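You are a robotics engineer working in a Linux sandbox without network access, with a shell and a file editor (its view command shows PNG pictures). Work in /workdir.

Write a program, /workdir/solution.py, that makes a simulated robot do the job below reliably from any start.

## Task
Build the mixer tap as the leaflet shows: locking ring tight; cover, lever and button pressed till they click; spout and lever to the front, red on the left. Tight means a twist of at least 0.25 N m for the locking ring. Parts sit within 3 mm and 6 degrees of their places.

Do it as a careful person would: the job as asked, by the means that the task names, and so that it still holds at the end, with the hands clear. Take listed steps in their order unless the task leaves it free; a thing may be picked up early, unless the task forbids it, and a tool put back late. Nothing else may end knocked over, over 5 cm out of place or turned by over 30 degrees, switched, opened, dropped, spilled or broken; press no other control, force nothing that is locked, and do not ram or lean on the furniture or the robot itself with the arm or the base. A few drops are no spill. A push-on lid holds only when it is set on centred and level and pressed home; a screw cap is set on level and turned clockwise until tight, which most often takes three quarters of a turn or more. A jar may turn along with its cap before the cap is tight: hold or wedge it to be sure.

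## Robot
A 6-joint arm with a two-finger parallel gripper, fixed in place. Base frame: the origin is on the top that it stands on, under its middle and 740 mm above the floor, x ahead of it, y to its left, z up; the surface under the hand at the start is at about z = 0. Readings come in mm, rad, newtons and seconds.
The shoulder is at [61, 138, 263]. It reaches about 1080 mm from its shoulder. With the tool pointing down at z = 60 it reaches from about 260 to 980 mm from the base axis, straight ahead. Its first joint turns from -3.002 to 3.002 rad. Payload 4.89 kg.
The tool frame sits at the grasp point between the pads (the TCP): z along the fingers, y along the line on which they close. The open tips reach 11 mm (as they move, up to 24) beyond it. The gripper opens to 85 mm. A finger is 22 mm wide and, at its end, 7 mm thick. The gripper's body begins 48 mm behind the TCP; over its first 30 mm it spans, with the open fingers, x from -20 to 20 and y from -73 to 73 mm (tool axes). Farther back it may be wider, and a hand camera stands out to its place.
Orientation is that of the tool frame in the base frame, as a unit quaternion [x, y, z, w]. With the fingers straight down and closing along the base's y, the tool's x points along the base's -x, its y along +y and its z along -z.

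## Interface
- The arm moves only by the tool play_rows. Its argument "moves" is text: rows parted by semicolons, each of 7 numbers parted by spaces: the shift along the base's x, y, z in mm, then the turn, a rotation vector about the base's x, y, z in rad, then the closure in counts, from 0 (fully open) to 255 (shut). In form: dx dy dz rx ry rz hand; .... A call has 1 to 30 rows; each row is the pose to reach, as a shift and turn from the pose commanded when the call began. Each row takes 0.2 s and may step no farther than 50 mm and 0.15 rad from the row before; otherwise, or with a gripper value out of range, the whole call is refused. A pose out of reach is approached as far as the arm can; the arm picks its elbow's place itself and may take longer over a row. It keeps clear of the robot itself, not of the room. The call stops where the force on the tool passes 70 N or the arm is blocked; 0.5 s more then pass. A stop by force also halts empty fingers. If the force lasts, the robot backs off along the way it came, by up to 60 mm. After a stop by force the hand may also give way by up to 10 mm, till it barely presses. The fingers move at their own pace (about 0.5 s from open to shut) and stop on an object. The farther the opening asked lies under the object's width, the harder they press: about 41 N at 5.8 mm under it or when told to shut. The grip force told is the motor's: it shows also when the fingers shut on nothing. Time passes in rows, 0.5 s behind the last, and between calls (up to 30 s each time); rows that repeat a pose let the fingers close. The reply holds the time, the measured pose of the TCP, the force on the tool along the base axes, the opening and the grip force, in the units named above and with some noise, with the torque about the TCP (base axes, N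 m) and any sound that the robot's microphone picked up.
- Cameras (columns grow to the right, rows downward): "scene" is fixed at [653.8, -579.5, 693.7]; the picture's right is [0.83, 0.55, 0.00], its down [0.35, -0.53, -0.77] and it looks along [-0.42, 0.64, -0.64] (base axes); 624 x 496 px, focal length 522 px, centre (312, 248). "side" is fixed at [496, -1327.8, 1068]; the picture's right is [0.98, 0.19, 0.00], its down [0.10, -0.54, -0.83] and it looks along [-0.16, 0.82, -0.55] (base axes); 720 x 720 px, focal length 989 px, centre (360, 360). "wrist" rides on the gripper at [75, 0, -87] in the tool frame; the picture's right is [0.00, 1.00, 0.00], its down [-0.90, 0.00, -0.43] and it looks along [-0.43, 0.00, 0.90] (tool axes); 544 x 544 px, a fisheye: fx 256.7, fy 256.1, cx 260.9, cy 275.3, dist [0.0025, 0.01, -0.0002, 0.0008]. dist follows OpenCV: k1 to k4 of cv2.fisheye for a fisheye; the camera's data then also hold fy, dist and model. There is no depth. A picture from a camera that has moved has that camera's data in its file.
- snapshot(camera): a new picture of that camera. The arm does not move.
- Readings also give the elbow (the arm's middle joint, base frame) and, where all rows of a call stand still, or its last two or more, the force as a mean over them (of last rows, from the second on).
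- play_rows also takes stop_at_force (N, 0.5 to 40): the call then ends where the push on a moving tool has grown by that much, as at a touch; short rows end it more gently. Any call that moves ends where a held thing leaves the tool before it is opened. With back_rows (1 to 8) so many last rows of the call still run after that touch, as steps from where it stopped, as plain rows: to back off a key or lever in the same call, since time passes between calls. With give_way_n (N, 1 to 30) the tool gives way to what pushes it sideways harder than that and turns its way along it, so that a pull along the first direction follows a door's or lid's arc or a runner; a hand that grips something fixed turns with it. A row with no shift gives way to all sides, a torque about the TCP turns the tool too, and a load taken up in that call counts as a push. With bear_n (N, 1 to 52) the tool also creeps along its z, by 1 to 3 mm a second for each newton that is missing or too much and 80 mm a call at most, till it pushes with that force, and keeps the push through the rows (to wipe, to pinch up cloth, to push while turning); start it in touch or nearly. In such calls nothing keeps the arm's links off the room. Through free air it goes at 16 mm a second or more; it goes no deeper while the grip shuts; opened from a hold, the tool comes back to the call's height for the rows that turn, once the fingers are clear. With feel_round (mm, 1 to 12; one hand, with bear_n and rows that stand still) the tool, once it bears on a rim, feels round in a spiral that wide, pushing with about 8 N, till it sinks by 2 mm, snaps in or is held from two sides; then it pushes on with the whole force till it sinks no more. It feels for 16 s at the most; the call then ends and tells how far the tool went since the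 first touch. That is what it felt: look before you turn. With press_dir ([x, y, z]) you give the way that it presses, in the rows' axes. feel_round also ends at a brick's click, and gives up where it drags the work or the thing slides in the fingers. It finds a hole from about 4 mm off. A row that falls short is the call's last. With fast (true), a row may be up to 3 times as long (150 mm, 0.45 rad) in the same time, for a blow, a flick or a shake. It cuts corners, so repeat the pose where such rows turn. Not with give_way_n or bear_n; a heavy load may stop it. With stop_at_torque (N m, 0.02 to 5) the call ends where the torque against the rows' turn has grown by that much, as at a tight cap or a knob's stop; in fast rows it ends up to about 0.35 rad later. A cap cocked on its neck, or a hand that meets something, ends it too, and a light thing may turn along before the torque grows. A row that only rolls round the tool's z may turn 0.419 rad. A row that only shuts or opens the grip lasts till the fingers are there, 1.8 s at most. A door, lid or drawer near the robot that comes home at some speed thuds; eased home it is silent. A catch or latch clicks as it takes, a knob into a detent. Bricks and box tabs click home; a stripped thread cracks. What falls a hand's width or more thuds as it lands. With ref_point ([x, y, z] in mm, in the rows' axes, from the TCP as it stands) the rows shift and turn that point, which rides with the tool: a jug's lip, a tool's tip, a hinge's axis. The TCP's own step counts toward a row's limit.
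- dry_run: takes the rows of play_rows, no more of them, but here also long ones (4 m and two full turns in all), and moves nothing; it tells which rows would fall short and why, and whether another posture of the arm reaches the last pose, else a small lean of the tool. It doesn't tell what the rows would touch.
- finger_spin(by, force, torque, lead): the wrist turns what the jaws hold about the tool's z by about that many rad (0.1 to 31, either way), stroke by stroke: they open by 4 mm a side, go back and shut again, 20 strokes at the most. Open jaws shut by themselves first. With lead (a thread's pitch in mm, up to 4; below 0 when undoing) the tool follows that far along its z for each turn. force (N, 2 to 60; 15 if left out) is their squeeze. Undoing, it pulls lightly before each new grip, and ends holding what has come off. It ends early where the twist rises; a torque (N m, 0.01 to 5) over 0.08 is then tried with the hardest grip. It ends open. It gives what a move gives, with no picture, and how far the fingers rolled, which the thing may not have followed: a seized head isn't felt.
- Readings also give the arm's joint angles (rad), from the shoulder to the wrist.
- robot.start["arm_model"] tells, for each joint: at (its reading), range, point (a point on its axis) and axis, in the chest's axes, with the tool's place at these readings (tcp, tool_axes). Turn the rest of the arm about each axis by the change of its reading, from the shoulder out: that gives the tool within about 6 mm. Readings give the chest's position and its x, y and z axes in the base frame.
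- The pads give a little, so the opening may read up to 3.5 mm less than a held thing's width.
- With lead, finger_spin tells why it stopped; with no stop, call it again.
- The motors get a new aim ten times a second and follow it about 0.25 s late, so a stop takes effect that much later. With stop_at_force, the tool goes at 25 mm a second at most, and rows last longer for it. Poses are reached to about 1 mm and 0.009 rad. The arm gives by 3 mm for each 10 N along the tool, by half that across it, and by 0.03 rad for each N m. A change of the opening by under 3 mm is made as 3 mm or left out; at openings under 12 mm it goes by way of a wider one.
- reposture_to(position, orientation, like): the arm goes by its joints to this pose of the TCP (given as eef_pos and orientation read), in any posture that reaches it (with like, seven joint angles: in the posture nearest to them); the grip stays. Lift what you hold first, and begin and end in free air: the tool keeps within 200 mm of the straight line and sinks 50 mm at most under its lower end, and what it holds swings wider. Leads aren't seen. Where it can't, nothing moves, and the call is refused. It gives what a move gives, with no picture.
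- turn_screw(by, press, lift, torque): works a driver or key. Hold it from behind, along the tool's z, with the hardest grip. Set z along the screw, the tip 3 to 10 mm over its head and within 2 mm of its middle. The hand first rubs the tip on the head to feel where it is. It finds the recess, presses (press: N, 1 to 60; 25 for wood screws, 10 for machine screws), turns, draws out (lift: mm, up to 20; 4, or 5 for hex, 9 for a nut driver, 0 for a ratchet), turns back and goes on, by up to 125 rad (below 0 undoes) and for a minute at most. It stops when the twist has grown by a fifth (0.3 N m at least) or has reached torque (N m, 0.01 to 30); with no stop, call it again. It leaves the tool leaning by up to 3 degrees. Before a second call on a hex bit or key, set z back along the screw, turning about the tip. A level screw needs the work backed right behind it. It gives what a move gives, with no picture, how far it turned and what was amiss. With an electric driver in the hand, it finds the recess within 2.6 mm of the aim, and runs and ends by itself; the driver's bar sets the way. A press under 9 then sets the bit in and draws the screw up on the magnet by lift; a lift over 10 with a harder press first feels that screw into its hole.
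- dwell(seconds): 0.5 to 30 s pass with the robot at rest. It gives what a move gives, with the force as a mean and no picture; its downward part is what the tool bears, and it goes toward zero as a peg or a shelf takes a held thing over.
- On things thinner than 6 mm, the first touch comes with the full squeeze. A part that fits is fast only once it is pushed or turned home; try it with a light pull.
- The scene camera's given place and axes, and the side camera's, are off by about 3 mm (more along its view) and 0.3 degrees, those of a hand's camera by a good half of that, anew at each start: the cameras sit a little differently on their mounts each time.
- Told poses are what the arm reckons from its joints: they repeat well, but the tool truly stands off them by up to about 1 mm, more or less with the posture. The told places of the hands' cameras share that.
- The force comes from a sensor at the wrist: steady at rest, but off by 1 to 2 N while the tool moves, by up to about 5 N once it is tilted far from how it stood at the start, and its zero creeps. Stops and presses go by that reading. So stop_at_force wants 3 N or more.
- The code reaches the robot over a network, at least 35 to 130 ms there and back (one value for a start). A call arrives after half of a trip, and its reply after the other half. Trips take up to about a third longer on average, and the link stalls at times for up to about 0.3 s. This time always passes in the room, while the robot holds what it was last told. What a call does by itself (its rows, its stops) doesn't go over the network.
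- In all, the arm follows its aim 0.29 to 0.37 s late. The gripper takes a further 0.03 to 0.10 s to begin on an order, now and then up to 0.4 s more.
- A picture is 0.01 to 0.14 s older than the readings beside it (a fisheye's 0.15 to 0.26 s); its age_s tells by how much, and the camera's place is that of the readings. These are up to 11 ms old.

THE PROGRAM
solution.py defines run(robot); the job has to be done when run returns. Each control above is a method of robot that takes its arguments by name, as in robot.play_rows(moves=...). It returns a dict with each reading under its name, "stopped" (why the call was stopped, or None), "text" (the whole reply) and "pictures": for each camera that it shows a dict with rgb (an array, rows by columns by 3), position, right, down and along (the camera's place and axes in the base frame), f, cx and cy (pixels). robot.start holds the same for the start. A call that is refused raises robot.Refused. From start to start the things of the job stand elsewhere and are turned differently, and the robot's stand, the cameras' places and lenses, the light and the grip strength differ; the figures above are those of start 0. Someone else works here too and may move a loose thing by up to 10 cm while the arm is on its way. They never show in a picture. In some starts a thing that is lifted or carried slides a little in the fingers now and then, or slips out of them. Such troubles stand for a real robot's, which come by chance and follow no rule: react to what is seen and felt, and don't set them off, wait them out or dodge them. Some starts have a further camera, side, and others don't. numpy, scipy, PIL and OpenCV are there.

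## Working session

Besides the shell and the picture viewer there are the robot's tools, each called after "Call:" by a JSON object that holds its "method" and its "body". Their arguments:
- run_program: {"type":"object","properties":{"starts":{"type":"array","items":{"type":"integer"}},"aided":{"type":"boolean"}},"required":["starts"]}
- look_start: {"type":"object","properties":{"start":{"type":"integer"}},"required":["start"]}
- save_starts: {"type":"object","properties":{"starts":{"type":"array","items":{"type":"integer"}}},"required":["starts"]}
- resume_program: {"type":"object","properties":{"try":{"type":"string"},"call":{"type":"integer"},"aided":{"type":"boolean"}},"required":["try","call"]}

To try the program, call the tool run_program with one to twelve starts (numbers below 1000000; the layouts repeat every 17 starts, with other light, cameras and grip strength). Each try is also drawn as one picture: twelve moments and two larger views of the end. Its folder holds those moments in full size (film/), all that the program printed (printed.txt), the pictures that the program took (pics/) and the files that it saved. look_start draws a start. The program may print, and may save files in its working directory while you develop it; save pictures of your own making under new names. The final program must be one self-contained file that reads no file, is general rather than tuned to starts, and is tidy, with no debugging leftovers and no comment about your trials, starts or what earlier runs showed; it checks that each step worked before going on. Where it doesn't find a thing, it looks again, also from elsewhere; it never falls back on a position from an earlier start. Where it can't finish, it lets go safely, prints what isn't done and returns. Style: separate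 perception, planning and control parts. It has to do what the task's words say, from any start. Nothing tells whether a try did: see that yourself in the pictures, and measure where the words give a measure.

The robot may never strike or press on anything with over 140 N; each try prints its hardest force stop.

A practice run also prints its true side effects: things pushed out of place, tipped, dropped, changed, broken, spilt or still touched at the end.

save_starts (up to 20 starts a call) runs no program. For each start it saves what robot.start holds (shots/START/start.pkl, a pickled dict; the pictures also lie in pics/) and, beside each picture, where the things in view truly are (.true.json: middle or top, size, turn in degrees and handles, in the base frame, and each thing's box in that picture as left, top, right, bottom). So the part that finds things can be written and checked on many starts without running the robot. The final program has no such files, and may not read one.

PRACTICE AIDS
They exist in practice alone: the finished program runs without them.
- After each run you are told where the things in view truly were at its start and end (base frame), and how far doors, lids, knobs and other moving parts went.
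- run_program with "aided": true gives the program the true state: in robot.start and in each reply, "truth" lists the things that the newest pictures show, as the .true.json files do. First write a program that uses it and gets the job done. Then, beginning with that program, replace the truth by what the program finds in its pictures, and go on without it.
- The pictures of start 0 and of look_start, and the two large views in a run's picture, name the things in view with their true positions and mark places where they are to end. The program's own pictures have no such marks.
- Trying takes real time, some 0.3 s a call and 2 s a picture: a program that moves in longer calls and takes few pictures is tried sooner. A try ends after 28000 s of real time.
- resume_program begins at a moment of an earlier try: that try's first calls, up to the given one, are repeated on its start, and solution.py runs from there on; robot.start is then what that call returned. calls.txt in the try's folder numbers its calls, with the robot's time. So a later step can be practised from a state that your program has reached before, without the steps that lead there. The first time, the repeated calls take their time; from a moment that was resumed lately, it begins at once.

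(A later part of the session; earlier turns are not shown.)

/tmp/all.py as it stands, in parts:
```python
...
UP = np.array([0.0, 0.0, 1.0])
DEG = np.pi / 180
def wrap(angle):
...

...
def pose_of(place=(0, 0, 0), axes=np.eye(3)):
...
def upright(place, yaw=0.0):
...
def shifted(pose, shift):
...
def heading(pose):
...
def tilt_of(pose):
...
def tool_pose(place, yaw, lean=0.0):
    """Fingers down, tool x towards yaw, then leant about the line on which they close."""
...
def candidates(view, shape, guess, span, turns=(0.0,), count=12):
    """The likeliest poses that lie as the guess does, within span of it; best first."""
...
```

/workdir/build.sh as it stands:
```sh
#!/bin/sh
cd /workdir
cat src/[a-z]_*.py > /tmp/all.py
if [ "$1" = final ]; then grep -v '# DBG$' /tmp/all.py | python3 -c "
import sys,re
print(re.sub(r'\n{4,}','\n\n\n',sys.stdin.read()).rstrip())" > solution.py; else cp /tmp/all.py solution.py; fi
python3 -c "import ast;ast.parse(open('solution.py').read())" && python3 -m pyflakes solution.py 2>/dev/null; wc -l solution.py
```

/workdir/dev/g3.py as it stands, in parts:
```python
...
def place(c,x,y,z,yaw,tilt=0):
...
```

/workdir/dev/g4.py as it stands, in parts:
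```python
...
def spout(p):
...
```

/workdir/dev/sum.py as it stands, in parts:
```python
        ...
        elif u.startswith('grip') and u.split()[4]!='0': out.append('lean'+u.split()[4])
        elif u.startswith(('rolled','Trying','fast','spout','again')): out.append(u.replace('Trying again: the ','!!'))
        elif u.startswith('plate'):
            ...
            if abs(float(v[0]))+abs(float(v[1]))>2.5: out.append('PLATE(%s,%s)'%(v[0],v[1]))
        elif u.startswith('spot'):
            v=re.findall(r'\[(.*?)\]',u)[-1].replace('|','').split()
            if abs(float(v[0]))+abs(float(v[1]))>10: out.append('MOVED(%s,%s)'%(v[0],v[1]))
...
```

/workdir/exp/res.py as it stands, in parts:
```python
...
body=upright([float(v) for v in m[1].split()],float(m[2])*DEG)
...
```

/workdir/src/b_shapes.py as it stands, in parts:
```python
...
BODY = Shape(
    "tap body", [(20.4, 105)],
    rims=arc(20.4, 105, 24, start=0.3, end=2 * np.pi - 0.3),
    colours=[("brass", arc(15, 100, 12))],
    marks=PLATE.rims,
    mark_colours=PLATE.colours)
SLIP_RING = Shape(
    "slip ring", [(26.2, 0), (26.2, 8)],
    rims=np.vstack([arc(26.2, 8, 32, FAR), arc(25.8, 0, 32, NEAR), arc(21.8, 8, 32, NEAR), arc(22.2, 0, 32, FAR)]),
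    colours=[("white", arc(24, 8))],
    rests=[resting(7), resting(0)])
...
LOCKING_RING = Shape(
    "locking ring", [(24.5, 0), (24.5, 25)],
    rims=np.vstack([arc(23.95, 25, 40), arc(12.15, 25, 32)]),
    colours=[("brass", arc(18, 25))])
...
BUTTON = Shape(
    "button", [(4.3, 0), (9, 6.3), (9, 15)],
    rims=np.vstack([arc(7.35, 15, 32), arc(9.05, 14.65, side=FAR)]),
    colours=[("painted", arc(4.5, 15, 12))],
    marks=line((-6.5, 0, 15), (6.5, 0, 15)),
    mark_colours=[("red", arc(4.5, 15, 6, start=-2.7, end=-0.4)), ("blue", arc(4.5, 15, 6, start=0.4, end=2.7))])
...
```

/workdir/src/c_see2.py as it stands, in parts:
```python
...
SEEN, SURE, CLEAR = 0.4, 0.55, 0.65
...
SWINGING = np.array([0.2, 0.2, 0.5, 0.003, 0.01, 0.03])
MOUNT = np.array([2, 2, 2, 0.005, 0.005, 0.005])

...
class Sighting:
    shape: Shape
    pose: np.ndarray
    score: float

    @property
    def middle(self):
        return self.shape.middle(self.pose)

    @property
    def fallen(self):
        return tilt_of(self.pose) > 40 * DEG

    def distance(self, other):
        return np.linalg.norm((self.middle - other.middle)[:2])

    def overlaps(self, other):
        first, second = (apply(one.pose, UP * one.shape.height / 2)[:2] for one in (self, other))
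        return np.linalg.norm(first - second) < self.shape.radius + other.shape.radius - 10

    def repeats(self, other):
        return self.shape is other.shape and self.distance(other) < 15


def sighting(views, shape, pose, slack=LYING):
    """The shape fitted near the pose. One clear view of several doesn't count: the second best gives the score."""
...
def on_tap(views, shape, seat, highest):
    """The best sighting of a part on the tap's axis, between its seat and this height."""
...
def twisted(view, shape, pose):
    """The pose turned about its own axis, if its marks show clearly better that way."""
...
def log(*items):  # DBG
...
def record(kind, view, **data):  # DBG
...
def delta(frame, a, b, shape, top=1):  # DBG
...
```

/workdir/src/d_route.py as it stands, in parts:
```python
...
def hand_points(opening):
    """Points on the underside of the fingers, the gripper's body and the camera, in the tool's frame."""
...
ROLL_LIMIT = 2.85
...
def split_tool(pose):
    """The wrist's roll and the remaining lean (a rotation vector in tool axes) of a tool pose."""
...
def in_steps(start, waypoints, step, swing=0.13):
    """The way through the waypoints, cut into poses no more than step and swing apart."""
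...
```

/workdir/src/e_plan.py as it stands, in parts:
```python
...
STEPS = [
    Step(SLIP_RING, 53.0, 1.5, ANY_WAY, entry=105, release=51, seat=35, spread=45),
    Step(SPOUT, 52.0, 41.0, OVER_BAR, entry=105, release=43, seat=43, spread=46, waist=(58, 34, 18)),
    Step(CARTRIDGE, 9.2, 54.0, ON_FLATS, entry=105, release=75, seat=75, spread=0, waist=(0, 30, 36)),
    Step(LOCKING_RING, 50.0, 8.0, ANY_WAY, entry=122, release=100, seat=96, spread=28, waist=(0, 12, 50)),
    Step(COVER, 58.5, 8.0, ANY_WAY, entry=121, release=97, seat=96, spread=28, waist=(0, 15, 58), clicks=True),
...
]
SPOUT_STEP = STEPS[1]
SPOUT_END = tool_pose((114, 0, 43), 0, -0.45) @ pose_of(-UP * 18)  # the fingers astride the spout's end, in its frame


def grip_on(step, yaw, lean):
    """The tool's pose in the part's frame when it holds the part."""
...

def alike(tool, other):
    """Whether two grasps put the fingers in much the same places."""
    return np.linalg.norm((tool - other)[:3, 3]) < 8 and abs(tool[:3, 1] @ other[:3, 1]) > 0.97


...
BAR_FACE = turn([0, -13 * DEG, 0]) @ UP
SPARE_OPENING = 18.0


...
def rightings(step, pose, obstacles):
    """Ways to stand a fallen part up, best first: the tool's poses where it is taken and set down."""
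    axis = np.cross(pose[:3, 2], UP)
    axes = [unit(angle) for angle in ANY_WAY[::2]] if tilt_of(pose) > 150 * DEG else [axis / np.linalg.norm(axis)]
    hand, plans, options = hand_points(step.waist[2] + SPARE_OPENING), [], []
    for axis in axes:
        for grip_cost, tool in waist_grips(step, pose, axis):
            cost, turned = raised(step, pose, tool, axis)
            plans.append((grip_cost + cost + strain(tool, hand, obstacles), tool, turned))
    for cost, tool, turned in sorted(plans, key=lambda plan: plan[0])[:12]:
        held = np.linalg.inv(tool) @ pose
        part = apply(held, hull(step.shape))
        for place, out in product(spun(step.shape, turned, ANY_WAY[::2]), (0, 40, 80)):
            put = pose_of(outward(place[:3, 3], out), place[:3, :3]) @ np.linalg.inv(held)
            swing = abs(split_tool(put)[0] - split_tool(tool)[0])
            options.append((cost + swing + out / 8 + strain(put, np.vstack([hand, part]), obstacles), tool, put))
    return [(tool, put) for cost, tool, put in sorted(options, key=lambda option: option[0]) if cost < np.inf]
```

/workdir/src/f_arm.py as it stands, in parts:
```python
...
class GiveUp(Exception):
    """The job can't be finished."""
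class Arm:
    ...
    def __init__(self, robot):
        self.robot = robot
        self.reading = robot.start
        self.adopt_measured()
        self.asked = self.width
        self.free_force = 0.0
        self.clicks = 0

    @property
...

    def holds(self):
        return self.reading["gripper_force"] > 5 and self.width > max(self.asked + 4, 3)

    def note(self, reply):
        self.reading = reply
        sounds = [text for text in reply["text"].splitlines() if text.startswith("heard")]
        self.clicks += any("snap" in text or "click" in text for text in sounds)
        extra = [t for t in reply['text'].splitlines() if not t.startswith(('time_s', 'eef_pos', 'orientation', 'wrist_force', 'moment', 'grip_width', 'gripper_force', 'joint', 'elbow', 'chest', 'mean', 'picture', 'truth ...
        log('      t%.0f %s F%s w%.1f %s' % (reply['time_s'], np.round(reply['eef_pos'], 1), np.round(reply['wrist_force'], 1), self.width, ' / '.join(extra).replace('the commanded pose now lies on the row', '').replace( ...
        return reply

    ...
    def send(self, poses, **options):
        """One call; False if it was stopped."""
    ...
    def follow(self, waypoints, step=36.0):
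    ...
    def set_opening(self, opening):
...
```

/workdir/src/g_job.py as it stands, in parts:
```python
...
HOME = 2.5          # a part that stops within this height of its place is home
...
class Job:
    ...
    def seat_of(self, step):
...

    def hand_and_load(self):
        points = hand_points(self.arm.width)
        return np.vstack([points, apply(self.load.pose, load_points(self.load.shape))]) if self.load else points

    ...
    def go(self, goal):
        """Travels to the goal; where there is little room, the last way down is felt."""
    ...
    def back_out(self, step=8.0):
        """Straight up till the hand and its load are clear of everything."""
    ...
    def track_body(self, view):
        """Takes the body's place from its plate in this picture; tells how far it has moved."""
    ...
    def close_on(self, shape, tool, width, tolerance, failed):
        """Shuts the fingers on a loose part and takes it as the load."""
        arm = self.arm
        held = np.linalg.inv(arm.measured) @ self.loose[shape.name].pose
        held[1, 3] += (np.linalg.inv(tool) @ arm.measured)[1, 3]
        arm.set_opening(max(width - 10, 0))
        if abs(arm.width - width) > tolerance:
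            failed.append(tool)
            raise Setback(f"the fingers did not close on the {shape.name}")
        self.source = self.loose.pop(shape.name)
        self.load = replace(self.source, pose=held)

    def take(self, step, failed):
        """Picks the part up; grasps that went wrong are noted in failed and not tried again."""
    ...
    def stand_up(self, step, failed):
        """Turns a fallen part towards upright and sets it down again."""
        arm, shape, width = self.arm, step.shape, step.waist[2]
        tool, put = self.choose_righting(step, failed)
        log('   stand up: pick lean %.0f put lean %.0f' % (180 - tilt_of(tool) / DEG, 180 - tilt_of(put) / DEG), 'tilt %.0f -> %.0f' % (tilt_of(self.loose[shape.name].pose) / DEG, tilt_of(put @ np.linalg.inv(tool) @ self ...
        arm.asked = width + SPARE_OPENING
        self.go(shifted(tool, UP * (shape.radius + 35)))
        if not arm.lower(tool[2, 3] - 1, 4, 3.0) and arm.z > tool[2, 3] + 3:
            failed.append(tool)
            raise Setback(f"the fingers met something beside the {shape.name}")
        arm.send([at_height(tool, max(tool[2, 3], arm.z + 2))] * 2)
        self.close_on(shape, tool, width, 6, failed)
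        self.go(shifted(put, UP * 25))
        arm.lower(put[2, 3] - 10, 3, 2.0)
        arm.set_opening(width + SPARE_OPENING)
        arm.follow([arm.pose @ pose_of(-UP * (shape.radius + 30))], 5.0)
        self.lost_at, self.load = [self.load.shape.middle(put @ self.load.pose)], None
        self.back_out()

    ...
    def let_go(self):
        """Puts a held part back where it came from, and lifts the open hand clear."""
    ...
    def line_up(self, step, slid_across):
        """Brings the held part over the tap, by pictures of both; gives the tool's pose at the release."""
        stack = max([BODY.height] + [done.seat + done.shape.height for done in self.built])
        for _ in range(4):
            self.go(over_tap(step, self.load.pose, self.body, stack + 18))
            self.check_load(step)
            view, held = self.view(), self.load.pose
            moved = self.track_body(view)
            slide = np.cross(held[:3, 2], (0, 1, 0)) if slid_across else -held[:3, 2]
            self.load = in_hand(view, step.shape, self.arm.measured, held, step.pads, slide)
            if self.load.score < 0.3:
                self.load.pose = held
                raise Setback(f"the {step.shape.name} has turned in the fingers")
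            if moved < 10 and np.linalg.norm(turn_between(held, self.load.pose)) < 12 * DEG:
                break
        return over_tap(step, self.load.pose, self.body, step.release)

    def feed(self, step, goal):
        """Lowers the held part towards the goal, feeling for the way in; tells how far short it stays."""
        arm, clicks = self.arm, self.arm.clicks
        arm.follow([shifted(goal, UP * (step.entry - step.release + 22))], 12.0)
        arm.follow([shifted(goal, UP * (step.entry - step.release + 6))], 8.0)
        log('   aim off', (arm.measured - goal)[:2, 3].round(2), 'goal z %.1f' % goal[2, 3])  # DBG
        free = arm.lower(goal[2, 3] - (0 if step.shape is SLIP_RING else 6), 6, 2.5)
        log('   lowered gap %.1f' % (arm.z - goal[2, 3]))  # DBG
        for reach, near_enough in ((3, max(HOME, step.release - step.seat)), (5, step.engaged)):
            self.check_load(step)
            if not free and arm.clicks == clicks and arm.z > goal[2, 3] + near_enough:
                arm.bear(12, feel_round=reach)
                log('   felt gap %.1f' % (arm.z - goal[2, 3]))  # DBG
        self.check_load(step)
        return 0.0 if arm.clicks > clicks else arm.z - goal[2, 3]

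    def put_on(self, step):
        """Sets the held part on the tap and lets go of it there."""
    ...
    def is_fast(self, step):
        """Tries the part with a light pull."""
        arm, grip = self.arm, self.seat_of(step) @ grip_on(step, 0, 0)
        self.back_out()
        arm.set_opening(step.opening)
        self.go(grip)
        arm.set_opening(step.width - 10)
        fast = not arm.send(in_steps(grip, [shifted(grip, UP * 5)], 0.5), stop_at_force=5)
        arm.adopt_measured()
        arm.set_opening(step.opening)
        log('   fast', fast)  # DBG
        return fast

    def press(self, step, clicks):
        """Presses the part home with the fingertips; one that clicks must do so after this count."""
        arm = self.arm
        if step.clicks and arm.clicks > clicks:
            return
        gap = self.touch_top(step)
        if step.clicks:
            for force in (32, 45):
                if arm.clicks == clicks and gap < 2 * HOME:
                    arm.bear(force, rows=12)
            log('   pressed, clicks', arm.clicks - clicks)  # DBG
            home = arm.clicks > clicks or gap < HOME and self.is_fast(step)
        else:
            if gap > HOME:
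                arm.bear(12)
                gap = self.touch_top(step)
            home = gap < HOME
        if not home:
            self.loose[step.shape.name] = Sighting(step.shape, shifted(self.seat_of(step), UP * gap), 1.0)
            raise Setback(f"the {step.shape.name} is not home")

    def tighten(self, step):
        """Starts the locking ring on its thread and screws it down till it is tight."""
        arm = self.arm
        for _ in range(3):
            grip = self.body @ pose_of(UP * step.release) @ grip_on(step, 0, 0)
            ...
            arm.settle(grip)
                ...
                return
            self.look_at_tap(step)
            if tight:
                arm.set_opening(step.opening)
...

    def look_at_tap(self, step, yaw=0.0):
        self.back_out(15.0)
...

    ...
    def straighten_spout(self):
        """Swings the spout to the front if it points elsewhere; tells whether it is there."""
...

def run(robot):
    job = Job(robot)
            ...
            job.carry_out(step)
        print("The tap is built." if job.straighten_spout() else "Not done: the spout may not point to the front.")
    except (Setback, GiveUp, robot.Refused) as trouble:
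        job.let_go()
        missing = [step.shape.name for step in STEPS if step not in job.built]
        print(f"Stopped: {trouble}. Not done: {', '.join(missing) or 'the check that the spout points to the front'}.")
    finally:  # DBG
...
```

```bash
cd /workdir && python3 - <<'EOF'
import re
def sub(path, old, new):
    s=open(path).read(); assert s.count(old)==1,(path,old,s.count(old)); open(path,'w').write(s.replace(old,new))
g='src/g_job.py'
s=open(g).read()
a=s.index('    def look_at_tap(self, step, yaw=0.0):'); b=s.index('def run(robot):')
new='''    # ---- looking the tap over

    def look_at_tap(self, height, yaw=0.0):
        self.back_out(15.0)
        self.arm.asked = 85
        self.go(self.body @ tool_pose((0, 0, height), yaw))
        view = self.view()
        self.track_body(view)
        record('seated', view, shape=self.built[-1].shape.name if self.built else 'tap body', body=self.body)  # DBG
        return view

    def side_views(self, height):
        """Pictures of the tap from two sides, where the lever doesn't hide the spout."""
        yaws = [yaw * DEG for yaw in (90, -90, 45, -45)]
        yaws = [yaw for yaw in yaws if abs(split_tool(self.body @ tool_pose((0, 0, 0), yaw))[0]) < ROLL_LIMIT]
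        return [self.look_at_tap(height, yaw) for yaw in yaws[:2]]

    def fell_home(self, step):
        """Looks for a part that has slipped out over the tap; tells whether it has fallen into its place."""
        if not any(np.linalg.norm((place - self.body[:3, 3])[:2]) < 70 for place in self.lost_at):
            return False
        views = self.side_views(max(step.entry, self.stack_height()) + step.shape.height + 45)
        seen = on_tap(views, step.shape, self.seat_of(step), self.stack_height() + 4)
        log('   on tap %.2f' % seen.score, delta(self.body, self.seat_of(step), seen.pose, step.shape))  # DBG
        if seen.score < SEEN:
            return False
        self.lost_at = []
        if sits_right(step, np.linalg.inv(self.body) @ seen.pose):
            return True
        self.loose[step.shape.name] = seen
        return False

    def swings(self):
        """How far the spout and the button are turned from their places; None for what can't be seen."""
        views, swings = self.side_views(self.stack_height() + 60), {}
        for step, finder in ((SPOUT_STEP, spout_on), (BUTTON_STEP, button_on)):
            seen = max((finder(view, self.seat_of(step)) for view in views), key=lambda one: one.score)
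            swings[step] = wrap(heading(seen.pose) - heading(self.body)) if seen.score > SEEN else None
            log('   swing', step.shape.name, '%.2f %.1f' % (seen.score, wrap(heading(seen.pose) - heading(self.body)) / DEG))  # DBG
        return swings

    def turn_back(self, step, swing):
        """Turns a part that sits on the tap back by this angle."""
        arm, (handle, opening) = self.arm, HANDLES[step]
        way = [self.seat_of(step) @ upright((0, 0, 0), angle) @ handle for angle in np.linspace(swing, 0, 12)]
        arm.asked = opening + 22
        self.go(way[0] @ pose_of(-UP * 110))
        if arm.follow(way[:1], 8.0):
            arm.set_opening(opening)
            arm.follow(way, 3.0)
        arm.set_opening(opening + 22)
        arm.follow([arm.pose @ pose_of(-UP * 110)], 15.0)

    def straighten(self):
        """Makes sure that the spout points to the front and that red is on the left."""
        for _ in range(4):
            askew = {step: swing for step, swing in self.swings().items() if swing is None or abs(swing) > 3 * DEG}
            if not askew:
                return
            for step, swing in askew.items():
                if swing is not None:
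                    self.turn_back(step, swing)
        raise GiveUp(f"the {' and the '.join(step.shape.name for step in askew)} may sit askew")

    # ---- a whole step

    def carry_out(self, step):
        failed = []
        for _ in range(12):
            try:
                log('STEP', step.shape.name)  # DBG
                if not self.fell_home(step):
                    self.take(step, failed)
                    self.arm.clicked = False
                    self.put_on(step)
                if step.shape is LOCKING_RING:
                    self.tighten(step)
                elif step.shape is not SLIP_RING:  # the spout's height tells whether that is home
                    self.press(step)
                self.built.append(step)
                self.back_out(15.0)
                return
            except Setback as setback:
                print(f"Trying again: {setback}.")
                log(f"Trying again: {setback}.")  # DBG
                self.let_go()
        raise GiveUp(f"the {step.shape.name} could not be fitted")


'''
s=s[:a]+new+s[b:]
open(g,'w').write(s)
sub(g,'''        print("The tap is built." if job.straighten_spout() else "Not done: the spout may not point to the front.")
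''','''        job.straighten()
        print("The tap is built.")
''')
sub(g,"or 'the check that the spout points to the front'","or 'the last check'")
sub(g,'''        stack = max([BODY.height] + [done.seat + done.shape.height for done in self.built])
''','')
sub(g,"self.body, stack + 18))","self.body, self.stack_height() + 18))")
sub(g,'''    def hand_and_load(self):''','''    def stack_height(self):
        return max([BODY.height] + [step.seat + step.shape.height for step in self.built])

    def hand_and_load(self):''')
sub(g,"        arm, clicks = self.arm, self.arm.clicks\n","        arm = self.arm\n")
sub(g,"if not free and arm.clicks == clicks and","if not free and not arm.clicked and")
sub(g,"return 0.0 if arm.clicks > clicks else","return 0.0 if arm.clicked else")
sub(g,'''    def press(self, step, clicks):
        """Presses the part home with the fingertips; one that clicks must do so after this count."""
        arm = self.arm
        if step.clicks and arm.clicks > clicks:''','''    def press(self, step):
        """Presses the part home with the fingertips, unless it has clicked already."""
        arm = self.arm
        if step.clicks and arm.clicked:''')
sub(g,"if arm.clicks == clicks and gap < 2 * HOME:","if not arm.clicked and gap < 2 * HOME:")
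sub(g,"log('   pressed, clicks', arm.clicks - clicks)","log('   pressed, clicks', int(arm.clicked))")
sub(g,"home = arm.clicks > clicks or gap","home = arm.clicked or gap")
sub(g,'''        fast = not arm.send(in_steps(grip, [shifted(grip, UP * 5)], 0.5), stop_at_force=5)
''','''        fast = not arm.send(in_steps(grip, [shifted(grip, UP * 5)], 0.4), stop_at_force=4) and "pop" not in arm.heard
''')
sub(g,"            self.look_at_tap(step)\n            if tight:","            self.look_at_tap(step.entry + step.shape.height + 45)\n            if tight:")
sub(g,"        arm.asked = width + SPARE_OPENING\n","        arm.asked = step.wide_opening\n")
sub(g,"        arm.set_opening(width + SPARE_OPENING)\n","        arm.set_opening(step.wide_opening)\n")
f='src/f_arm.py'
sub(f,"        self.clicks = 0\n","        self.clicked = False\n")
sub(f,'''        sounds = [text for text in reply["text"].splitlines() if text.startswith("heard")]
        self.clicks += any("snap" in text or "click" in text for text in sounds)
''','''        self.clicked |= "snap" in self.heard or "click" in self.heard
''')
sub(f,'''    def holds(self):''','''    @property
    def heard(self):
        return " ".join(text for text in self.reading["text"].splitlines() if text.startswith("heard"))

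    def holds(self):''')
e='src/e_plan.py'
sub(e,'''    @property
    def engaged(self):''','''    @property
    def wide_opening(self):
        """The opening that goes round the part when it has fallen over."""
        return self.waist[2] + (26 if self.shape.bar_tip else 18)

    @property
    def engaged(self):''')
sub(e,'''SPOUT_STEP = STEPS[1]
SPOUT_END = tool_pose((114, 0, 43), 0, -0.45) @ pose_of(-UP * 18)  # the fingers astride the spout's end, in its frame
''','''SPOUT_STEP, BUTTON_STEP = STEPS[1], STEPS[6]
''')
sub(e,'''def alike(tool, other):''','''# To turn a part on the tap: the tool's pose in the part's frame, and the opening to ask for there.
HANDLES = {SPOUT_STEP: (tool_pose((114, 0, 43), 0, -0.45) @ pose_of(-UP * 18), 28),
           BUTTON_STEP: (grip_on(BUTTON_STEP, 0, 0), 8)}


def sits_right(step, pose):
    """Whether a part at this pose in the tap body's frame only needs to be made fast."""
    askew = step.shape.keyed and abs(heading(pose)) > 6 * DEG
    return pose[2, 3] < step.release + step.engaged and tilt_of(pose) < 6 * DEG and not askew


def alike(tool, other):''')
sub(e,"SPARE_OPENING = 18.0\n","")
sub(e,"hand_points(step.waist[2] + SPARE_OPENING)","hand_points(step.wide_opening)")
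c='src/c_see2.py'
open(c,'a').write('''

def button_on(view, seat):
    """The sighting of the button on the tap, however it is twisted."""
    return sighting([view], BUTTON, candidates(view, BUTTON, seat, 2, count=2)[0], SEATED)
''')
sub(c,"MOUNT = np.array","SEATED = np.array([0.5, 0.5, 1, 0.01, 0.01, 0.1])\nMOUNT = np.array")
EOF
sed -i 's/print(job.finish() if hasattr(job,.finish.) else job.straighten_spout())/job.straighten(); print("built")/' exp/res.py
grep -n "clicks\b" src/*.py | grep -v "clicks=True"; ./build.sh
```

```text
src/e_plan.py:23:    clicks: bool = False
src/g_job.py:404:        if step.clicks and arm.clicked:
src/g_job.py:407:        if step.clicks:
src/g_job.py:411:            log('   pressed, clicks', int(arm.clicked))  # DBG
1701 solution.py
```

```bash
cd /workdir && python3 - <<'EOF'
def sub(path, old, new):
    s=open(path).read(); assert s.count(old)==1,(path,old,s.count(old)); open(path,'w').write(s.replace(old,new))
g='src/g_job.py'
sub(g,'''                if not self.fell_home(step):
                    self.take(step, failed)
                    self.arm.clicked = False
''','''                self.arm.clicked = False
                if not self.fell_home(step):
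                    self.take(step, failed)
''')
d='dev/sum.py'
sub(d,"('rolled','Trying','fast','spout','again')","('rolled','Trying','fast','swing','on tap')")
sub(d,"        elif u.startswith('spot'):\n","""        elif u.startswith('search'): out.append('S')
        elif u.startswith('stand up'): out.append('UP('+re.search(r'tilt (.*?) \\[',u)[1]+')')
        elif u.startswith('spot'):
            if float(re.search(r' (\\d\\.\\d\\d) ',u)[1])<0.55: out.append('s'+re.search(r' (\\d\\.\\d\\d) ',u)[1])
""")
EOF
./build.sh
```

```text
1701 solution.py
```

Call:
{"method": "run_program", "body": {"starts": [20,21,22,28,29,33,34,35,37,38], "aided": true}}

```text
start 20: the program ran to its end; ended at 594 s after 330 calls; force stops 0; side effects: none; picture: runs/023_start20/film.png
truly, at the start (base frame, mm): slip ring middle [-10.0, 363.0, 19.0], turned -54.0 degrees; swivel spout middle [130.0, 310.0, 35.0], turned -54.0 degrees; ceramic cartridge middle [107.0, 387.0, 44.0], turned 105.0 degrees; locking ring middle [452.0, 57.0, 21.0], turned -39.0 degrees; dome cover middle [400.0, -72.0, 23.0], turned -169.0 degrees; tap lever middle [575.0, -20.0, 30.0], turned 82.0 degrees; index button middle [395.0, 34.0, 16.0], turned -10.0 degrees; spout board middle [77.0, 345.0, 19.0], turned -54.0 degrees; leaflet middle [440.0, 341.0, 133.0], turned -45.0 degrees; tap body middle [283.0, 184.0, 53.0], turned -45.0 degrees
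truly, at the end (base frame, mm): slip ring middle [300.0, 200.0, 39.0], turned -89.0 degrees; swivel spout middle [262.0, 165.0, 70.0], turned -47.0 degrees; ceramic cartridge middle [298.0, 200.0, 111.0], turned -45.0 degrees; locking ring middle [299.0, 201.0, 108.0], turned -5.0 degrees; dome cover middle [299.0, 201.0, 111.0], turned -92.0 degrees; tap lever middle [270.0, 173.0, 153.0], turned -46.0 degrees; index button middle [299.0, 201.0, 160.0], turned -47.0 degrees; tap body middle [283.0, 185.0, 53.0], turned -45.0 degrees; leaflet middle [440.0, 341.0, 133.0], turned -45.0 degrees; spout board middle [77.0, 345.0, 19.0], turned -54.0 degrees; lever board middle [477.0, -25.0, 11.0], turned -45.0 degrees
Trying again: the tap's plate is not to be seen.
Trying again: the tap's plate is not to be seen.
Trying again: the arm was stopped on its way.
The tap is built.

start 21: the program ran to its end; ended at 497 s after 259 calls; force stops 1, the hardest at 70 N; side effects: none; picture: runs/023_start21/film.png
truly, at the start (base frame, mm): slip ring middle [3.0, 315.0, 19.0], turned -58.0 degrees; swivel spout middle [139.0, 252.0, 35.0], turned -58.0 degrees; ceramic cartridge middle [86.0, 418.0, 44.0], turned 39.0 degrees; locking ring middle [468.0, -17.0, 21.0], turned -162.0 degrees; dome cover middle [520.0, -137.0, 23.0], turned 43.0 degrees; tap lever middle [637.0, -101.0, 30.0], turned 100.0 degrees; index button middle [385.0, -54.0, 16.0], turned -103.0 degrees; leaflet middle [468.0, 313.0, 133.0], turned -44.0 degrees; tap body middle [319.0, 149.0, 53.0], turned -45.0 degrees; lever board middle [501.0, -69.0, 11.0], turned -50.0 degrees
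truly, at the end (base frame, mm): slip ring middle [335.0, 165.0, 39.0], turned -90.0 degrees; swivel spout middle [298.0, 130.0, 70.0], turned -46.0 degrees; ceramic cartridge middle [333.0, 164.0, 111.0], turned -46.0 degrees; locking ring middle [334.0, 165.0, 108.0], turned 160.0 degrees; dome cover middle [334.0, 165.0, 111.0], turned 121.0 degrees; tap lever middle [305.0, 137.0, 153.0], turned -46.0 degrees; index button middle [334.0, 165.0, 160.0], turned -45.0 degrees; tap body middle [318.0, 149.0, 53.0], turned -45.0 degrees; leaflet middle [468.0, 313.0, 133.0], turned -44.0 degrees; spout board middle [87.0, 291.0, 19.0], turned -58.0 degrees; lever board middle [501.0, -69.0, 11.0], turned -50.0 degrees
Trying again: the spout was not lifted.
The tap is built.

start 22: the program ran to its end; ended at 439 s after 237 calls; force stops 0; side effects: none; picture: runs/023_start22/film.png
truly, at the start (base frame, mm): slip ring middle [214.0, 328.0, 19.0], turned -101.0 degrees; swivel spout middle [270.0, 188.0, 35.0], turned -101.0 degrees; ceramic cartridge middle [343.0, 247.0, 44.0], turned 175.0 degrees; locking ring middle [346.0, -258.0, 21.0], turned -86.0 degrees; dome cover middle [255.0, -411.0, 23.0], turned -14.0 degrees; tap lever middle [385.0, -347.0, 30.0], turned 104.0 degrees; index button middle [394.0, -270.0, 16.0], turned 93.0 degrees; leaflet middle [552.0, 0.0, 133.0], turned -90.0 degrees; lever board middle [296.0, -331.0, 11.0], turned -86.0 degrees; tap body middle [331.0, -20.0, 53.0], turned -90.0 degrees
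truly, at the end (base frame, mm): slip ring middle [352.0, -20.0, 39.0], turned -147.0 degrees; swivel spout middle [301.0, -18.0, 70.0], turned -92.0 degrees; ceramic cartridge middle [351.0, -19.0, 111.0], turned -91.0 degrees; locking ring middle [352.0, -19.0, 108.0], turned -53.0 degrees; dome cover middle [352.0, -19.0, 111.0], turned 75.0 degrees; tap lever middle [312.0, -18.0, 153.0], turned -91.0 degrees; index button middle [352.0, -19.0, 160.0], turned -89.0 degrees; tap body middle [330.0, -19.0, 53.0], turned -91.0 degrees; leaflet middle [552.0, 0.0, 133.0], turned -90.0 degrees; spout board middle [259.0, 252.0, 19.0], turned -102.0 degrees; lever board middle [296.0, -331.0, 11.0], turned -86.0 degrees
The tap is built.

start 28: the program ran to its end; ended at 438 s after 231 calls; force stops 0; side effects: none; picture: runs/023_start28/film.png
truly, at the start (base frame, mm): slip ring middle [235.0, 315.0, 19.0], turned -84.0 degrees; swivel spout middle [330.0, 200.0, 35.0], turned -84.0 degrees; ceramic cartridge middle [305.0, 276.0, 44.0], turned -133.0 degrees; locking ring middle [381.0, -287.0, 21.0], turned 25.0 degrees; dome cover middle [285.0, -306.0, 23.0], turned 64.0 degrees; tap lever middle [345.0, -390.0, 30.0], turned -87.0 degrees; index button middle [235.0, -387.0, 16.0], turned -119.0 degrees; leaflet middle [558.0, -24.0, 133.0], turned -91.0 degrees; tap body middle [331.0, -20.0, 53.0], turned -90.0 degrees; lever board middle [311.0, -312.0, 11.0], turned -87.0 degrees
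truly, at the end (base frame, mm): slip ring middle [353.0, -20.0, 39.0], turned -104.0 degrees; swivel spout middle [302.0, -19.0, 70.0], turned -91.0 degrees; ceramic cartridge middle [351.0, -20.0, 111.0], turned -89.0 degrees; locking ring middle [353.0, -19.0, 108.0], turned 32.0 degrees; dome cover middle [353.0, -19.0, 111.0], turned 134.0 degrees; tap lever middle [313.0, -20.0, 153.0], turned -89.0 degrees; index button middle [353.0, -20.0, 160.0], turned -90.0 degrees; tap body middle [331.0, -19.0, 53.0], turned -90.0 degrees; leaflet middle [558.0, -24.0, 133.0], turned -91.0 degrees; spout board middle [301.0, 257.0, 19.0], turned -84.0 degrees; lever board middle [311.0, -312.0, 11.0], turned -87.0 degrees
The tap is built.

start 29: the program ran to its end; ended at 482 s after 255 calls; force stops 0; side effects: none; picture: runs/023_start29/film.png
truly, at the start (base frame, mm): slip ring middle [245.0, 264.0, 19.0], turned -96.0 degrees; swivel spout middle [316.0, 131.0, 35.0], turned -95.0 degrees; ceramic cartridge middle [363.0, 209.0, 44.0], turned -21.0 degrees; locking ring middle [291.0, -370.0, 21.0], turned -15.0 degrees; dome cover middle [231.0, -510.0, 23.0], turned 98.0 degrees; tap lever middle [350.0, -485.0, 30.0], turned -90.0 degrees; index button middle [387.0, -427.0, 16.0], turned 160.0 degrees; leaflet middle [552.0, -120.0, 133.0], turned -90.0 degrees; tap body middle [331.0, -120.0, 53.0], turned -90.0 degrees
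truly, at the end (base frame, mm): slip ring middle [353.0, -120.0, 39.0], turned -134.0 degrees; swivel spout middle [302.0, -118.0, 70.0], turned -91.0 degrees; ceramic cartridge middle [351.0, -119.0, 111.0], turned -90.0 degrees; locking ring middle [353.0, -119.0, 108.0], turned 34.0 degrees; dome cover middle [353.0, -119.0, 111.0], turned -156.0 degrees; tap lever middle [313.0, -119.0, 153.0], turned -90.0 degrees; index button middle [353.0, -119.0, 160.0], turned -91.0 degrees; tap body middle [330.0, -119.0, 53.0], turned -90.0 degrees; leaflet middle [552.0, -120.0, 133.0], turned -90.0 degrees; lever board middle [320.0, -405.0, 11.0], turned -90.0 degrees; spout board middle [300.0, 193.0, 19.0], turned -95.0 degrees
Trying again: the spout was not lifted.
The tap is built.

start 33: the program ran to its end; ended at 447 s after 251 calls; force stops 0; side effects: none; picture: runs/023_start33/film.png
truly, at the start (base frame, mm): slip ring middle [226.0, 396.0, 19.0], turned -83.0 degrees; swivel spout middle [323.0, 282.0, 35.0], turned -83.0 degrees; ceramic cartridge middle [372.0, 405.0, 44.0], turned 92.0 degrees; locking ring middle [234.0, -193.0, 21.0], turned 112.0 degrees; dome cover middle [234.0, -311.0, 23.0], turned 151.0 degrees; tap lever middle [372.0, -240.0, 30.0], turned 111.0 degrees; index button middle [319.0, -108.0, 16.0], turned -101.0 degrees; spout board middle [293.0, 339.0, 19.0], turned -83.0 degrees; tap body middle [331.0, 80.0, 53.0], turned -90.0 degrees; leaflet middle [551.0, 63.0, 133.0], turned -91.0 degrees
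truly, at the end (base frame, mm): slip ring middle [354.0, 80.0, 39.0], turned -135.0 degrees; swivel spout middle [302.0, 80.0, 70.0], turned -91.0 degrees; ceramic cartridge middle [352.0, 80.0, 111.0], turned -90.0 degrees; locking ring middle [353.0, 80.0, 108.0], turned 163.0 degrees; dome cover middle [353.0, 80.0, 111.0], turned -135.0 degrees; tap lever middle [314.0, 80.0, 153.0], turned -91.0 degrees; index button middle [354.0, 80.0, 160.0], turned -90.0 degrees; tap body middle [331.0, 80.0, 53.0], turned -90.0 degrees; leaflet middle [551.0, 63.0, 133.0], turned -91.0 degrees; spout board middle [293.0, 339.0, 19.0], turned -83.0 degrees; lever board middle [314.0, -210.0, 11.0], turned -90.0 degrees
The tap is built.

start 34: the program ran to its end; ended at 530 s after 284 calls; force stops 0; side effects: none; picture: runs/023_start34/film.png
truly, at the start (base frame, mm): slip ring middle [-10.0, 345.0, 19.0], turned -57.0 degrees; swivel spout middle [127.0, 284.0, 35.0], turned -57.0 degrees; ceramic cartridge middle [121.0, 391.0, 44.0], turned -152.0 degrees; locking ring middle [457.0, 8.0, 21.0], turned -79.0 degrees; dome cover middle [387.0, -81.0, 23.0], turned -77.0 degrees; tap lever middle [584.0, -108.0, 30.0], turned 29.0 degrees; index button middle [526.0, -187.0, 16.0], turned 54.0 degrees; leaflet middle [417.0, 368.0, 133.0], turned -46.0 degrees; tap body middle [319.0, 149.0, 53.0], turned -45.0 degrees
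truly, at the end (base frame, mm): slip ring middle [334.0, 166.0, 39.0], turned -90.0 degrees; swivel spout middle [298.0, 130.0, 70.0], turned -46.0 degrees; ceramic cartridge middle [333.0, 164.0, 111.0], turned -45.0 degrees; locking ring middle [334.0, 166.0, 108.0], turned -37.0 degrees; dome cover middle [334.0, 166.0, 111.0], turned -25.0 degrees; tap lever middle [305.0, 138.0, 153.0], turned -46.0 degrees; index button middle [334.0, 165.0, 160.0], turned -45.0 degrees; tap body middle [318.0, 150.0, 53.0], turned -45.0 degrees; leaflet middle [417.0, 368.0, 133.0], turned -46.0 degrees; lever board middle [513.0, -60.0, 11.0], turned -45.0 degrees; spout board middle [75.0, 322.0, 19.0], turned -58.0 degrees
Trying again: the fingers met something beside the cover.
Trying again: the fingers met something beside the cover.
Trying again: the arm was stopped on its way.
The tap is built.

start 35: the program ran to its end; ended at 544 s after 304 calls; force stops 0; side effects: none; picture: runs/023_start35/film.png
truly, at the start (base frame, mm): slip ring middle [214.0, 236.0, 19.0], turned -79.0 degrees; swivel spout middle [318.0, 128.0, 35.0], turned -79.0 degrees; ceramic cartridge middle [383.0, 235.0, 44.0], turned -178.0 degrees; locking ring middle [211.0, -307.0, 21.0], turned 67.0 degrees; dome cover middle [242.0, -429.0, 23.0], turned -97.0 degrees; tap lever middle [366.0, -468.0, 30.0], turned -54.0 degrees; index button middle [241.0, -507.0, 16.0], turned -102.0 degrees; leaflet middle [561.0, -82.0, 133.0], turned -90.0 degrees; lever board middle [303.0, -425.0, 11.0], turned -97.0 degrees; tap body middle [331.0, -120.0, 53.0], turned -90.0 degrees
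truly, at the end (base frame, mm): slip ring middle [353.0, -121.0, 39.0], turned -111.0 degrees; swivel spout middle [302.0, -119.0, 70.0], turned -91.0 degrees; ceramic cartridge middle [352.0, -120.0, 111.0], turned -89.0 degrees; locking ring middle [353.0, -120.0, 108.0], turned 132.0 degrees; dome cover middle [353.0, -120.0, 111.0], turned 0.0 degrees; tap lever middle [314.0, -121.0, 153.0], turned -89.0 degrees; index button middle [354.0, -120.0, 160.0], turned -89.0 degrees; tap body middle [331.0, -120.0, 53.0], turned -90.0 degrees; leaflet middle [561.0, -82.0, 133.0], turned -90.0 degrees; spout board middle [285.0, 183.0, 19.0], turned -79.0 degrees; lever board middle [303.0, -425.0, 11.0], turned -97.0 degrees
Trying again: the arm was stopped on its way.
Trying again: the lever was not lifted.
The tap is built.

start 37: the program ran to its end; ended at 479 s after 249 calls; force stops 0; side effects: none; picture: runs/023_start37/film.png
truly, at the start (base frame, mm): slip ring middle [-10.0, 363.0, 19.0], turned -54.0 degrees; swivel spout middle [130.0, 310.0, 35.0], turned -54.0 degrees; ceramic cartridge middle [107.0, 387.0, 44.0], turned 105.0 degrees; locking ring middle [452.0, 57.0, 21.0], turned -39.0 degrees; dome cover middle [400.0, -72.0, 23.0], turned -169.0 degrees; tap lever middle [575.0, -20.0, 30.0], turned 82.0 degrees; index button middle [395.0, 34.0, 16.0], turned -10.0 degrees; leaflet middle [440.0, 341.0, 133.0], turned -45.0 degrees; tap body middle [283.0, 184.0, 53.0], turned -45.0 degrees; lever board middle [477.0, -25.0, 11.0], turned -45.0 degrees; spout board middle [77.0, 345.0, 19.0], turned -54.0 degrees
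truly, at the end (base frame, mm): slip ring middle [297.0, 201.0, 39.0], turned -90.0 degrees; swivel spout middle [260.0, 165.0, 70.0], turned -45.0 degrees; ceramic cartridge middle [296.0, 200.0, 111.0], turned -44.0 degrees; locking ring middle [296.0, 201.0, 108.0], turned -5.0 degrees; dome cover middle [296.0, 201.0, 111.0], turned -95.0 degrees; tap lever middle [268.0, 173.0, 153.0], turned -45.0 degrees; index button middle [297.0, 201.0, 160.0], turned -45.0 degrees; tap body middle [281.0, 185.0, 53.0], turned -44.0 degrees; leaflet middle [440.0, 341.0, 133.0], turned -45.0 degrees; spout board middle [77.0, 345.0, 19.0], turned -54.0 degrees; lever board middle [477.0, -25.0, 11.0], turned -45.0 degrees
truly, parts that move: dehumidifier key slides from 0 (shut) to 3 (open) mm: -0 at the start, -0 to -0 on the way, -0 at the end
The tap is built.

start 38: the program ran to its end; ended at 438 s after 235 calls; force stops 0; side effects: none; picture: runs/023_start38/film.png
truly, at the start (base frame, mm): slip ring middle [2.0, 315.0, 19.0], turned -58.0 degrees; swivel spout middle [139.0, 252.0, 35.0], turned -58.0 degrees; ceramic cartridge middle [85.0, 418.0, 44.0], turned 39.0 degrees; locking ring middle [468.0, -17.0, 21.0], turned -162.0 degrees; dome cover middle [520.0, -137.0, 23.0], turned 43.0 degrees; tap lever middle [637.0, -101.0, 30.0], turned 100.0 degrees; index button middle [385.0, -54.0, 16.0], turned -103.0 degrees; leaflet middle [468.0, 313.0, 133.0], turned -44.0 degrees; tap body middle [319.0, 149.0, 53.0], turned -45.0 degrees
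truly, at the end (base frame, mm): slip ring middle [334.0, 165.0, 39.0], turned -91.0 degrees; swivel spout middle [297.0, 130.0, 70.0], turned -47.0 degrees; ceramic cartridge middle [333.0, 164.0, 111.0], turned -45.0 degrees; locking ring middle [334.0, 165.0, 108.0], turned -122.0 degrees; dome cover middle [334.0, 165.0, 111.0], turned 117.0 degrees; tap lever middle [307.0, 136.0, 153.0], turned -44.0 degrees; index button middle [334.0, 165.0, 160.0], turned -45.0 degrees; tap body middle [318.0, 149.0, 53.0], turned -45.0 degrees; leaflet middle [468.0, 313.0, 133.0], turned -44.0 degrees; spout board middle [87.0, 291.0, 19.0], turned -58.0 degrees; lever board middle [501.0, -69.0, 11.0], turned -50.0 degrees
The tap is built.
```

```bash
cd /workdir && python3 dev/sum.py 023 20 21 34 35 29 | cut -c1-420; python3 dev/ev.py '023*' | cut -c1-200 | head -40
```

```text
== 20 
  slip: k0.60(-0.1 -0.5 -0.1 p-0.1 y0.1) L-0.0 
  spou: k0.66(0.5 -0.7 0.5 p-0.0 y-0.1) L0.4 T0.2 
  cart: s0.51 k0.51(-1.7 0.2 -1.1 p-0.2 y0.0) L0.6 T-0.2 
  lock: k0.73(0.0 -0.4 0.1 p0.1 y0.0) L0.2 rolled 17.8 True T0.0 
  cove: k0.69(-0.0 -0.5 -0.0 p0.0 y-0.0) L0.1 T0.6 <snap> LEFT@z149. P1 
  leve: !!tap's plate is not to be seen. 
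  leve: !!tap's plate is not to be seen. 
  leve: LEFT@z109.3 !!arm was stopped on its way. 
  leve: S k0.43(1.7 -0.2 1.3 p-0.2 y-0.3) L16.1 F1.6 T1.2 <snap> P1 
  butt: k0.68(-0.8 -0.7 -0.6 p0.0 y1.5) L0.2 T1.2 <snap> P1 swing spout 0.71 -1.8 swing button 0.87 -2.0
== 21 
  slip: k0.64(0.5 -0.2 0.4 p-0.1 y0.1) L0.1 
  spou: !!spout was not lifted. 
  spou: k0.66(-0.5 0.9 -0.3 p-0.0 y-0.2) L0.2 T0.3 
  cart: s0.51 k0.53(0.0 -0.5 0.1 p-0.1 y0.0) L-0.2 T-0.2 
  lock: SLID0.66>0.40(-0.2 -0.2 6.1 p-1.2 y0.0) L3.1 rolled 24.0 True T-0.2 
  cove: k0.66(0.5 -0.6 0.4 p-0.0 y-0.0) L-0.2 T0.4 <snap> LEFT@z149.1 P1 
  leve: k0.69(0.7 0.6 0.4 p-0.1 y-1.7) L12.0 F0.2 T1.2 <snap> P1 
  butt: k0.77(-0.3 -1.0 -0.3 p-0.0 y-0.3) <snap> L-1.1 swing spout 0.74 -2.0 swing button 0.88 -0.3
== 29 
  slip: k0.59(0.2 0.6 0.2 p-0.1 y-0.0) L-0.2 
  spou: LEFT@z112. !!spout was not lifted. 
  spou: S k0.70(0.0 -0.7 0.2 p0.0 y1.1) L1.1 T0.3 
  cart: s0.52 k0.61(-0.7 0.6 -0.2 p-0.3 y0.0) L0.0 T0.1 
  lock: k0.72(-0.5 0.2 -0.4 p0.1 y-0.0) L0.9 rolled 17.4 True T0.1 
  cove: k0.63(-0.5 0.3 -0.5 p0.1 y-0.0) L12.9 F1.3 T0.7 <snap> LEFT@z149.3 P1 
  leve: k0.79(-0.4 1.1 -0.5 p-0.1 y-0.3) L0.9 T1.5 <snap> P1 
  butt: k0.72(-1.7 0.5 -1.2 p-0.0 y-0.8) L5.2 <snap> F0.2 swing spout 0.76 0.3 swing button 0.88 -0.5
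== 34 
  slip: SLID0.66>0.55(-0.3 1.0 -2.3 p-2.4 y0.0) L0.2 
  spou: k0.73(0.5 0.4 0.4 p0.2 y1.0) L0.6 T0.4 
  cart: s0.52 k0.59(-0.3 0.9 -0.1 p-0.2 y-0.1) L-0.1 T-0.3 
  lock: k0.70(-0.0 0.8 0.0 p0.1 y0.0) L0.4 rolled 17.9 True T-0.2 
  cove: !!fingers met something beside the cover. 
  cove: !!fingers met something beside the cover. 
  cove: k0.68(0.1 0.7 0.2 p0.1 y-0.0) L0.2 T0.5 <snap> LEFT@z149.3 P1 
  leve: LEFT@z156.5 !!arm was stopped on its way. 
  leve: S k0.75(-0.1 0.0 -0.1 p-0.0 y0.9) L0.7 T1.2 <snap> P1 
  butt: k0.74(0.6 0.4 0.4 p-0.0 y0.1) L3.8 <snap> F-0.8 swing spout 0.76 -1.1 swing button 0.90 -0.3
== 35 
  slip: lean11 k0.71(0.0 0.1 -0.1 p-0.1 y0.1) L0.4 
  spou: k0.64(0.3 -0.6 0.4 p0.0 y-0.9) L0.5 T0.2 
  cart: s0.50 k0.56(1.2 -0.4 1.2 p-0.2 y0.1) L31.9 F4.0 T-0.4 
  lock: k0.71(0.6 -0.8 0.5 p0.1 y0.0) L0.0 rolled 17.3 True T0.0 
  cove: LEFT@z116.3 !!arm was stopped on its way. 
  cove: S SLID0.63>0.17(-0.2 -0.6 8.3 p-0.5 y0.0) L-0.8 T0.8 <snap> LEFT@z149.1 P1 
  leve: LEFT@z84.6 !!lever was not lifted. 
  leve: S k0.74(0.1 -0.7 0.2 p0.0 y0.1) L13.9 F1.3 T1.3 <snap> P1 
  butt: k0.76(-0.7 -0.6 -0.5 p0.0 y0.8) L4.0 <snap> F-0.8 swing spout 0.79 -1.0 swing button 0.88 0.7
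023_start20 lever d359 z188>30 yaw+127 t0; lever d359 z187>30 yaw+127 t0; lever d44 z30>19 yaw-9 t24
023_start21 
023_start22 
023_start28 
023_start29 spout d5 z35>34 yaw-5 t6
023_start33 
023_start34 lever d207 z30>14 yaw-33 t19
023_start35 cover d49 z23>23 yaw+24 t0; lever d7 z30>19 yaw-3 t24
023_start37 body d3 z53>53 yaw+1 t0
023_start38 
```

```bash
cd /workdir && grep -n -B8 -A6 "Trying" runs/023_start21/log.txt | cut -c1-260
```

```text
61-      picture
62-   above 0.73 last 0.67 [180.6 278.   60.7] tilt 3.5 [0.0 -0.1 0.0 | 0.5 0.4 0.0]
63-   settled 0.72 [0.1 -0.2 0.5 | 0.8 0.9 0.2]
64-      t80 [179.6 277.4  93.5] F[-0.8 -0.1  1.4] w65.1 
65-      t83 [180.7 277.8  69.4] F[-0.9 -0.9  1.2] w65.1 
66-      t84 [180.5 278.   70.2] F[-0.8 -0.5  0.8] w65.1 
67-      t86 [181.2 278.2  71.1] F[4.6 5.1 8.8] w52.7 
68-      t86 [180.8 277.9  71.3] F[-1.1 -0.6 -0.2] w52.7 stops so far: 1, the hardest at 70 N / stopped in row 1: the force on the tool passed its limit at 70 N (the readings are from after the stop); the commanded pose is now the measured one
69:Trying again: the spout was not lifted.
70-      t89 [180.9 278.  156. ] F[-0.4 -0.2 -2.5] w52.7 stops so far: 1, the hardest at 70 N
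71-      t91 [180.6 277.9 110.4] F[ 0.3 -0.4 -1.4] w52.7 stops so far: 1, the hardest at 70 N
72-      t95 [180.4 277.8  71.2] F[-0.3 -0.6 -1.9] w52.7 stops so far: 1, the hardest at 70 N / stopped in row 18: FORCE; 's line, as far along as the tool got
73-      t96 [180.5 277.9  71.3] F[-0.3 -0.8  0.5] w64.5 stops so far: 1, the hardest at 70 N
74-      t98 [180.2 277.3 113.6] F[ 0.3 -0.2  0. ] w64.5 stops so far: 1, the hardest at 70 N
75-STEP spout
```

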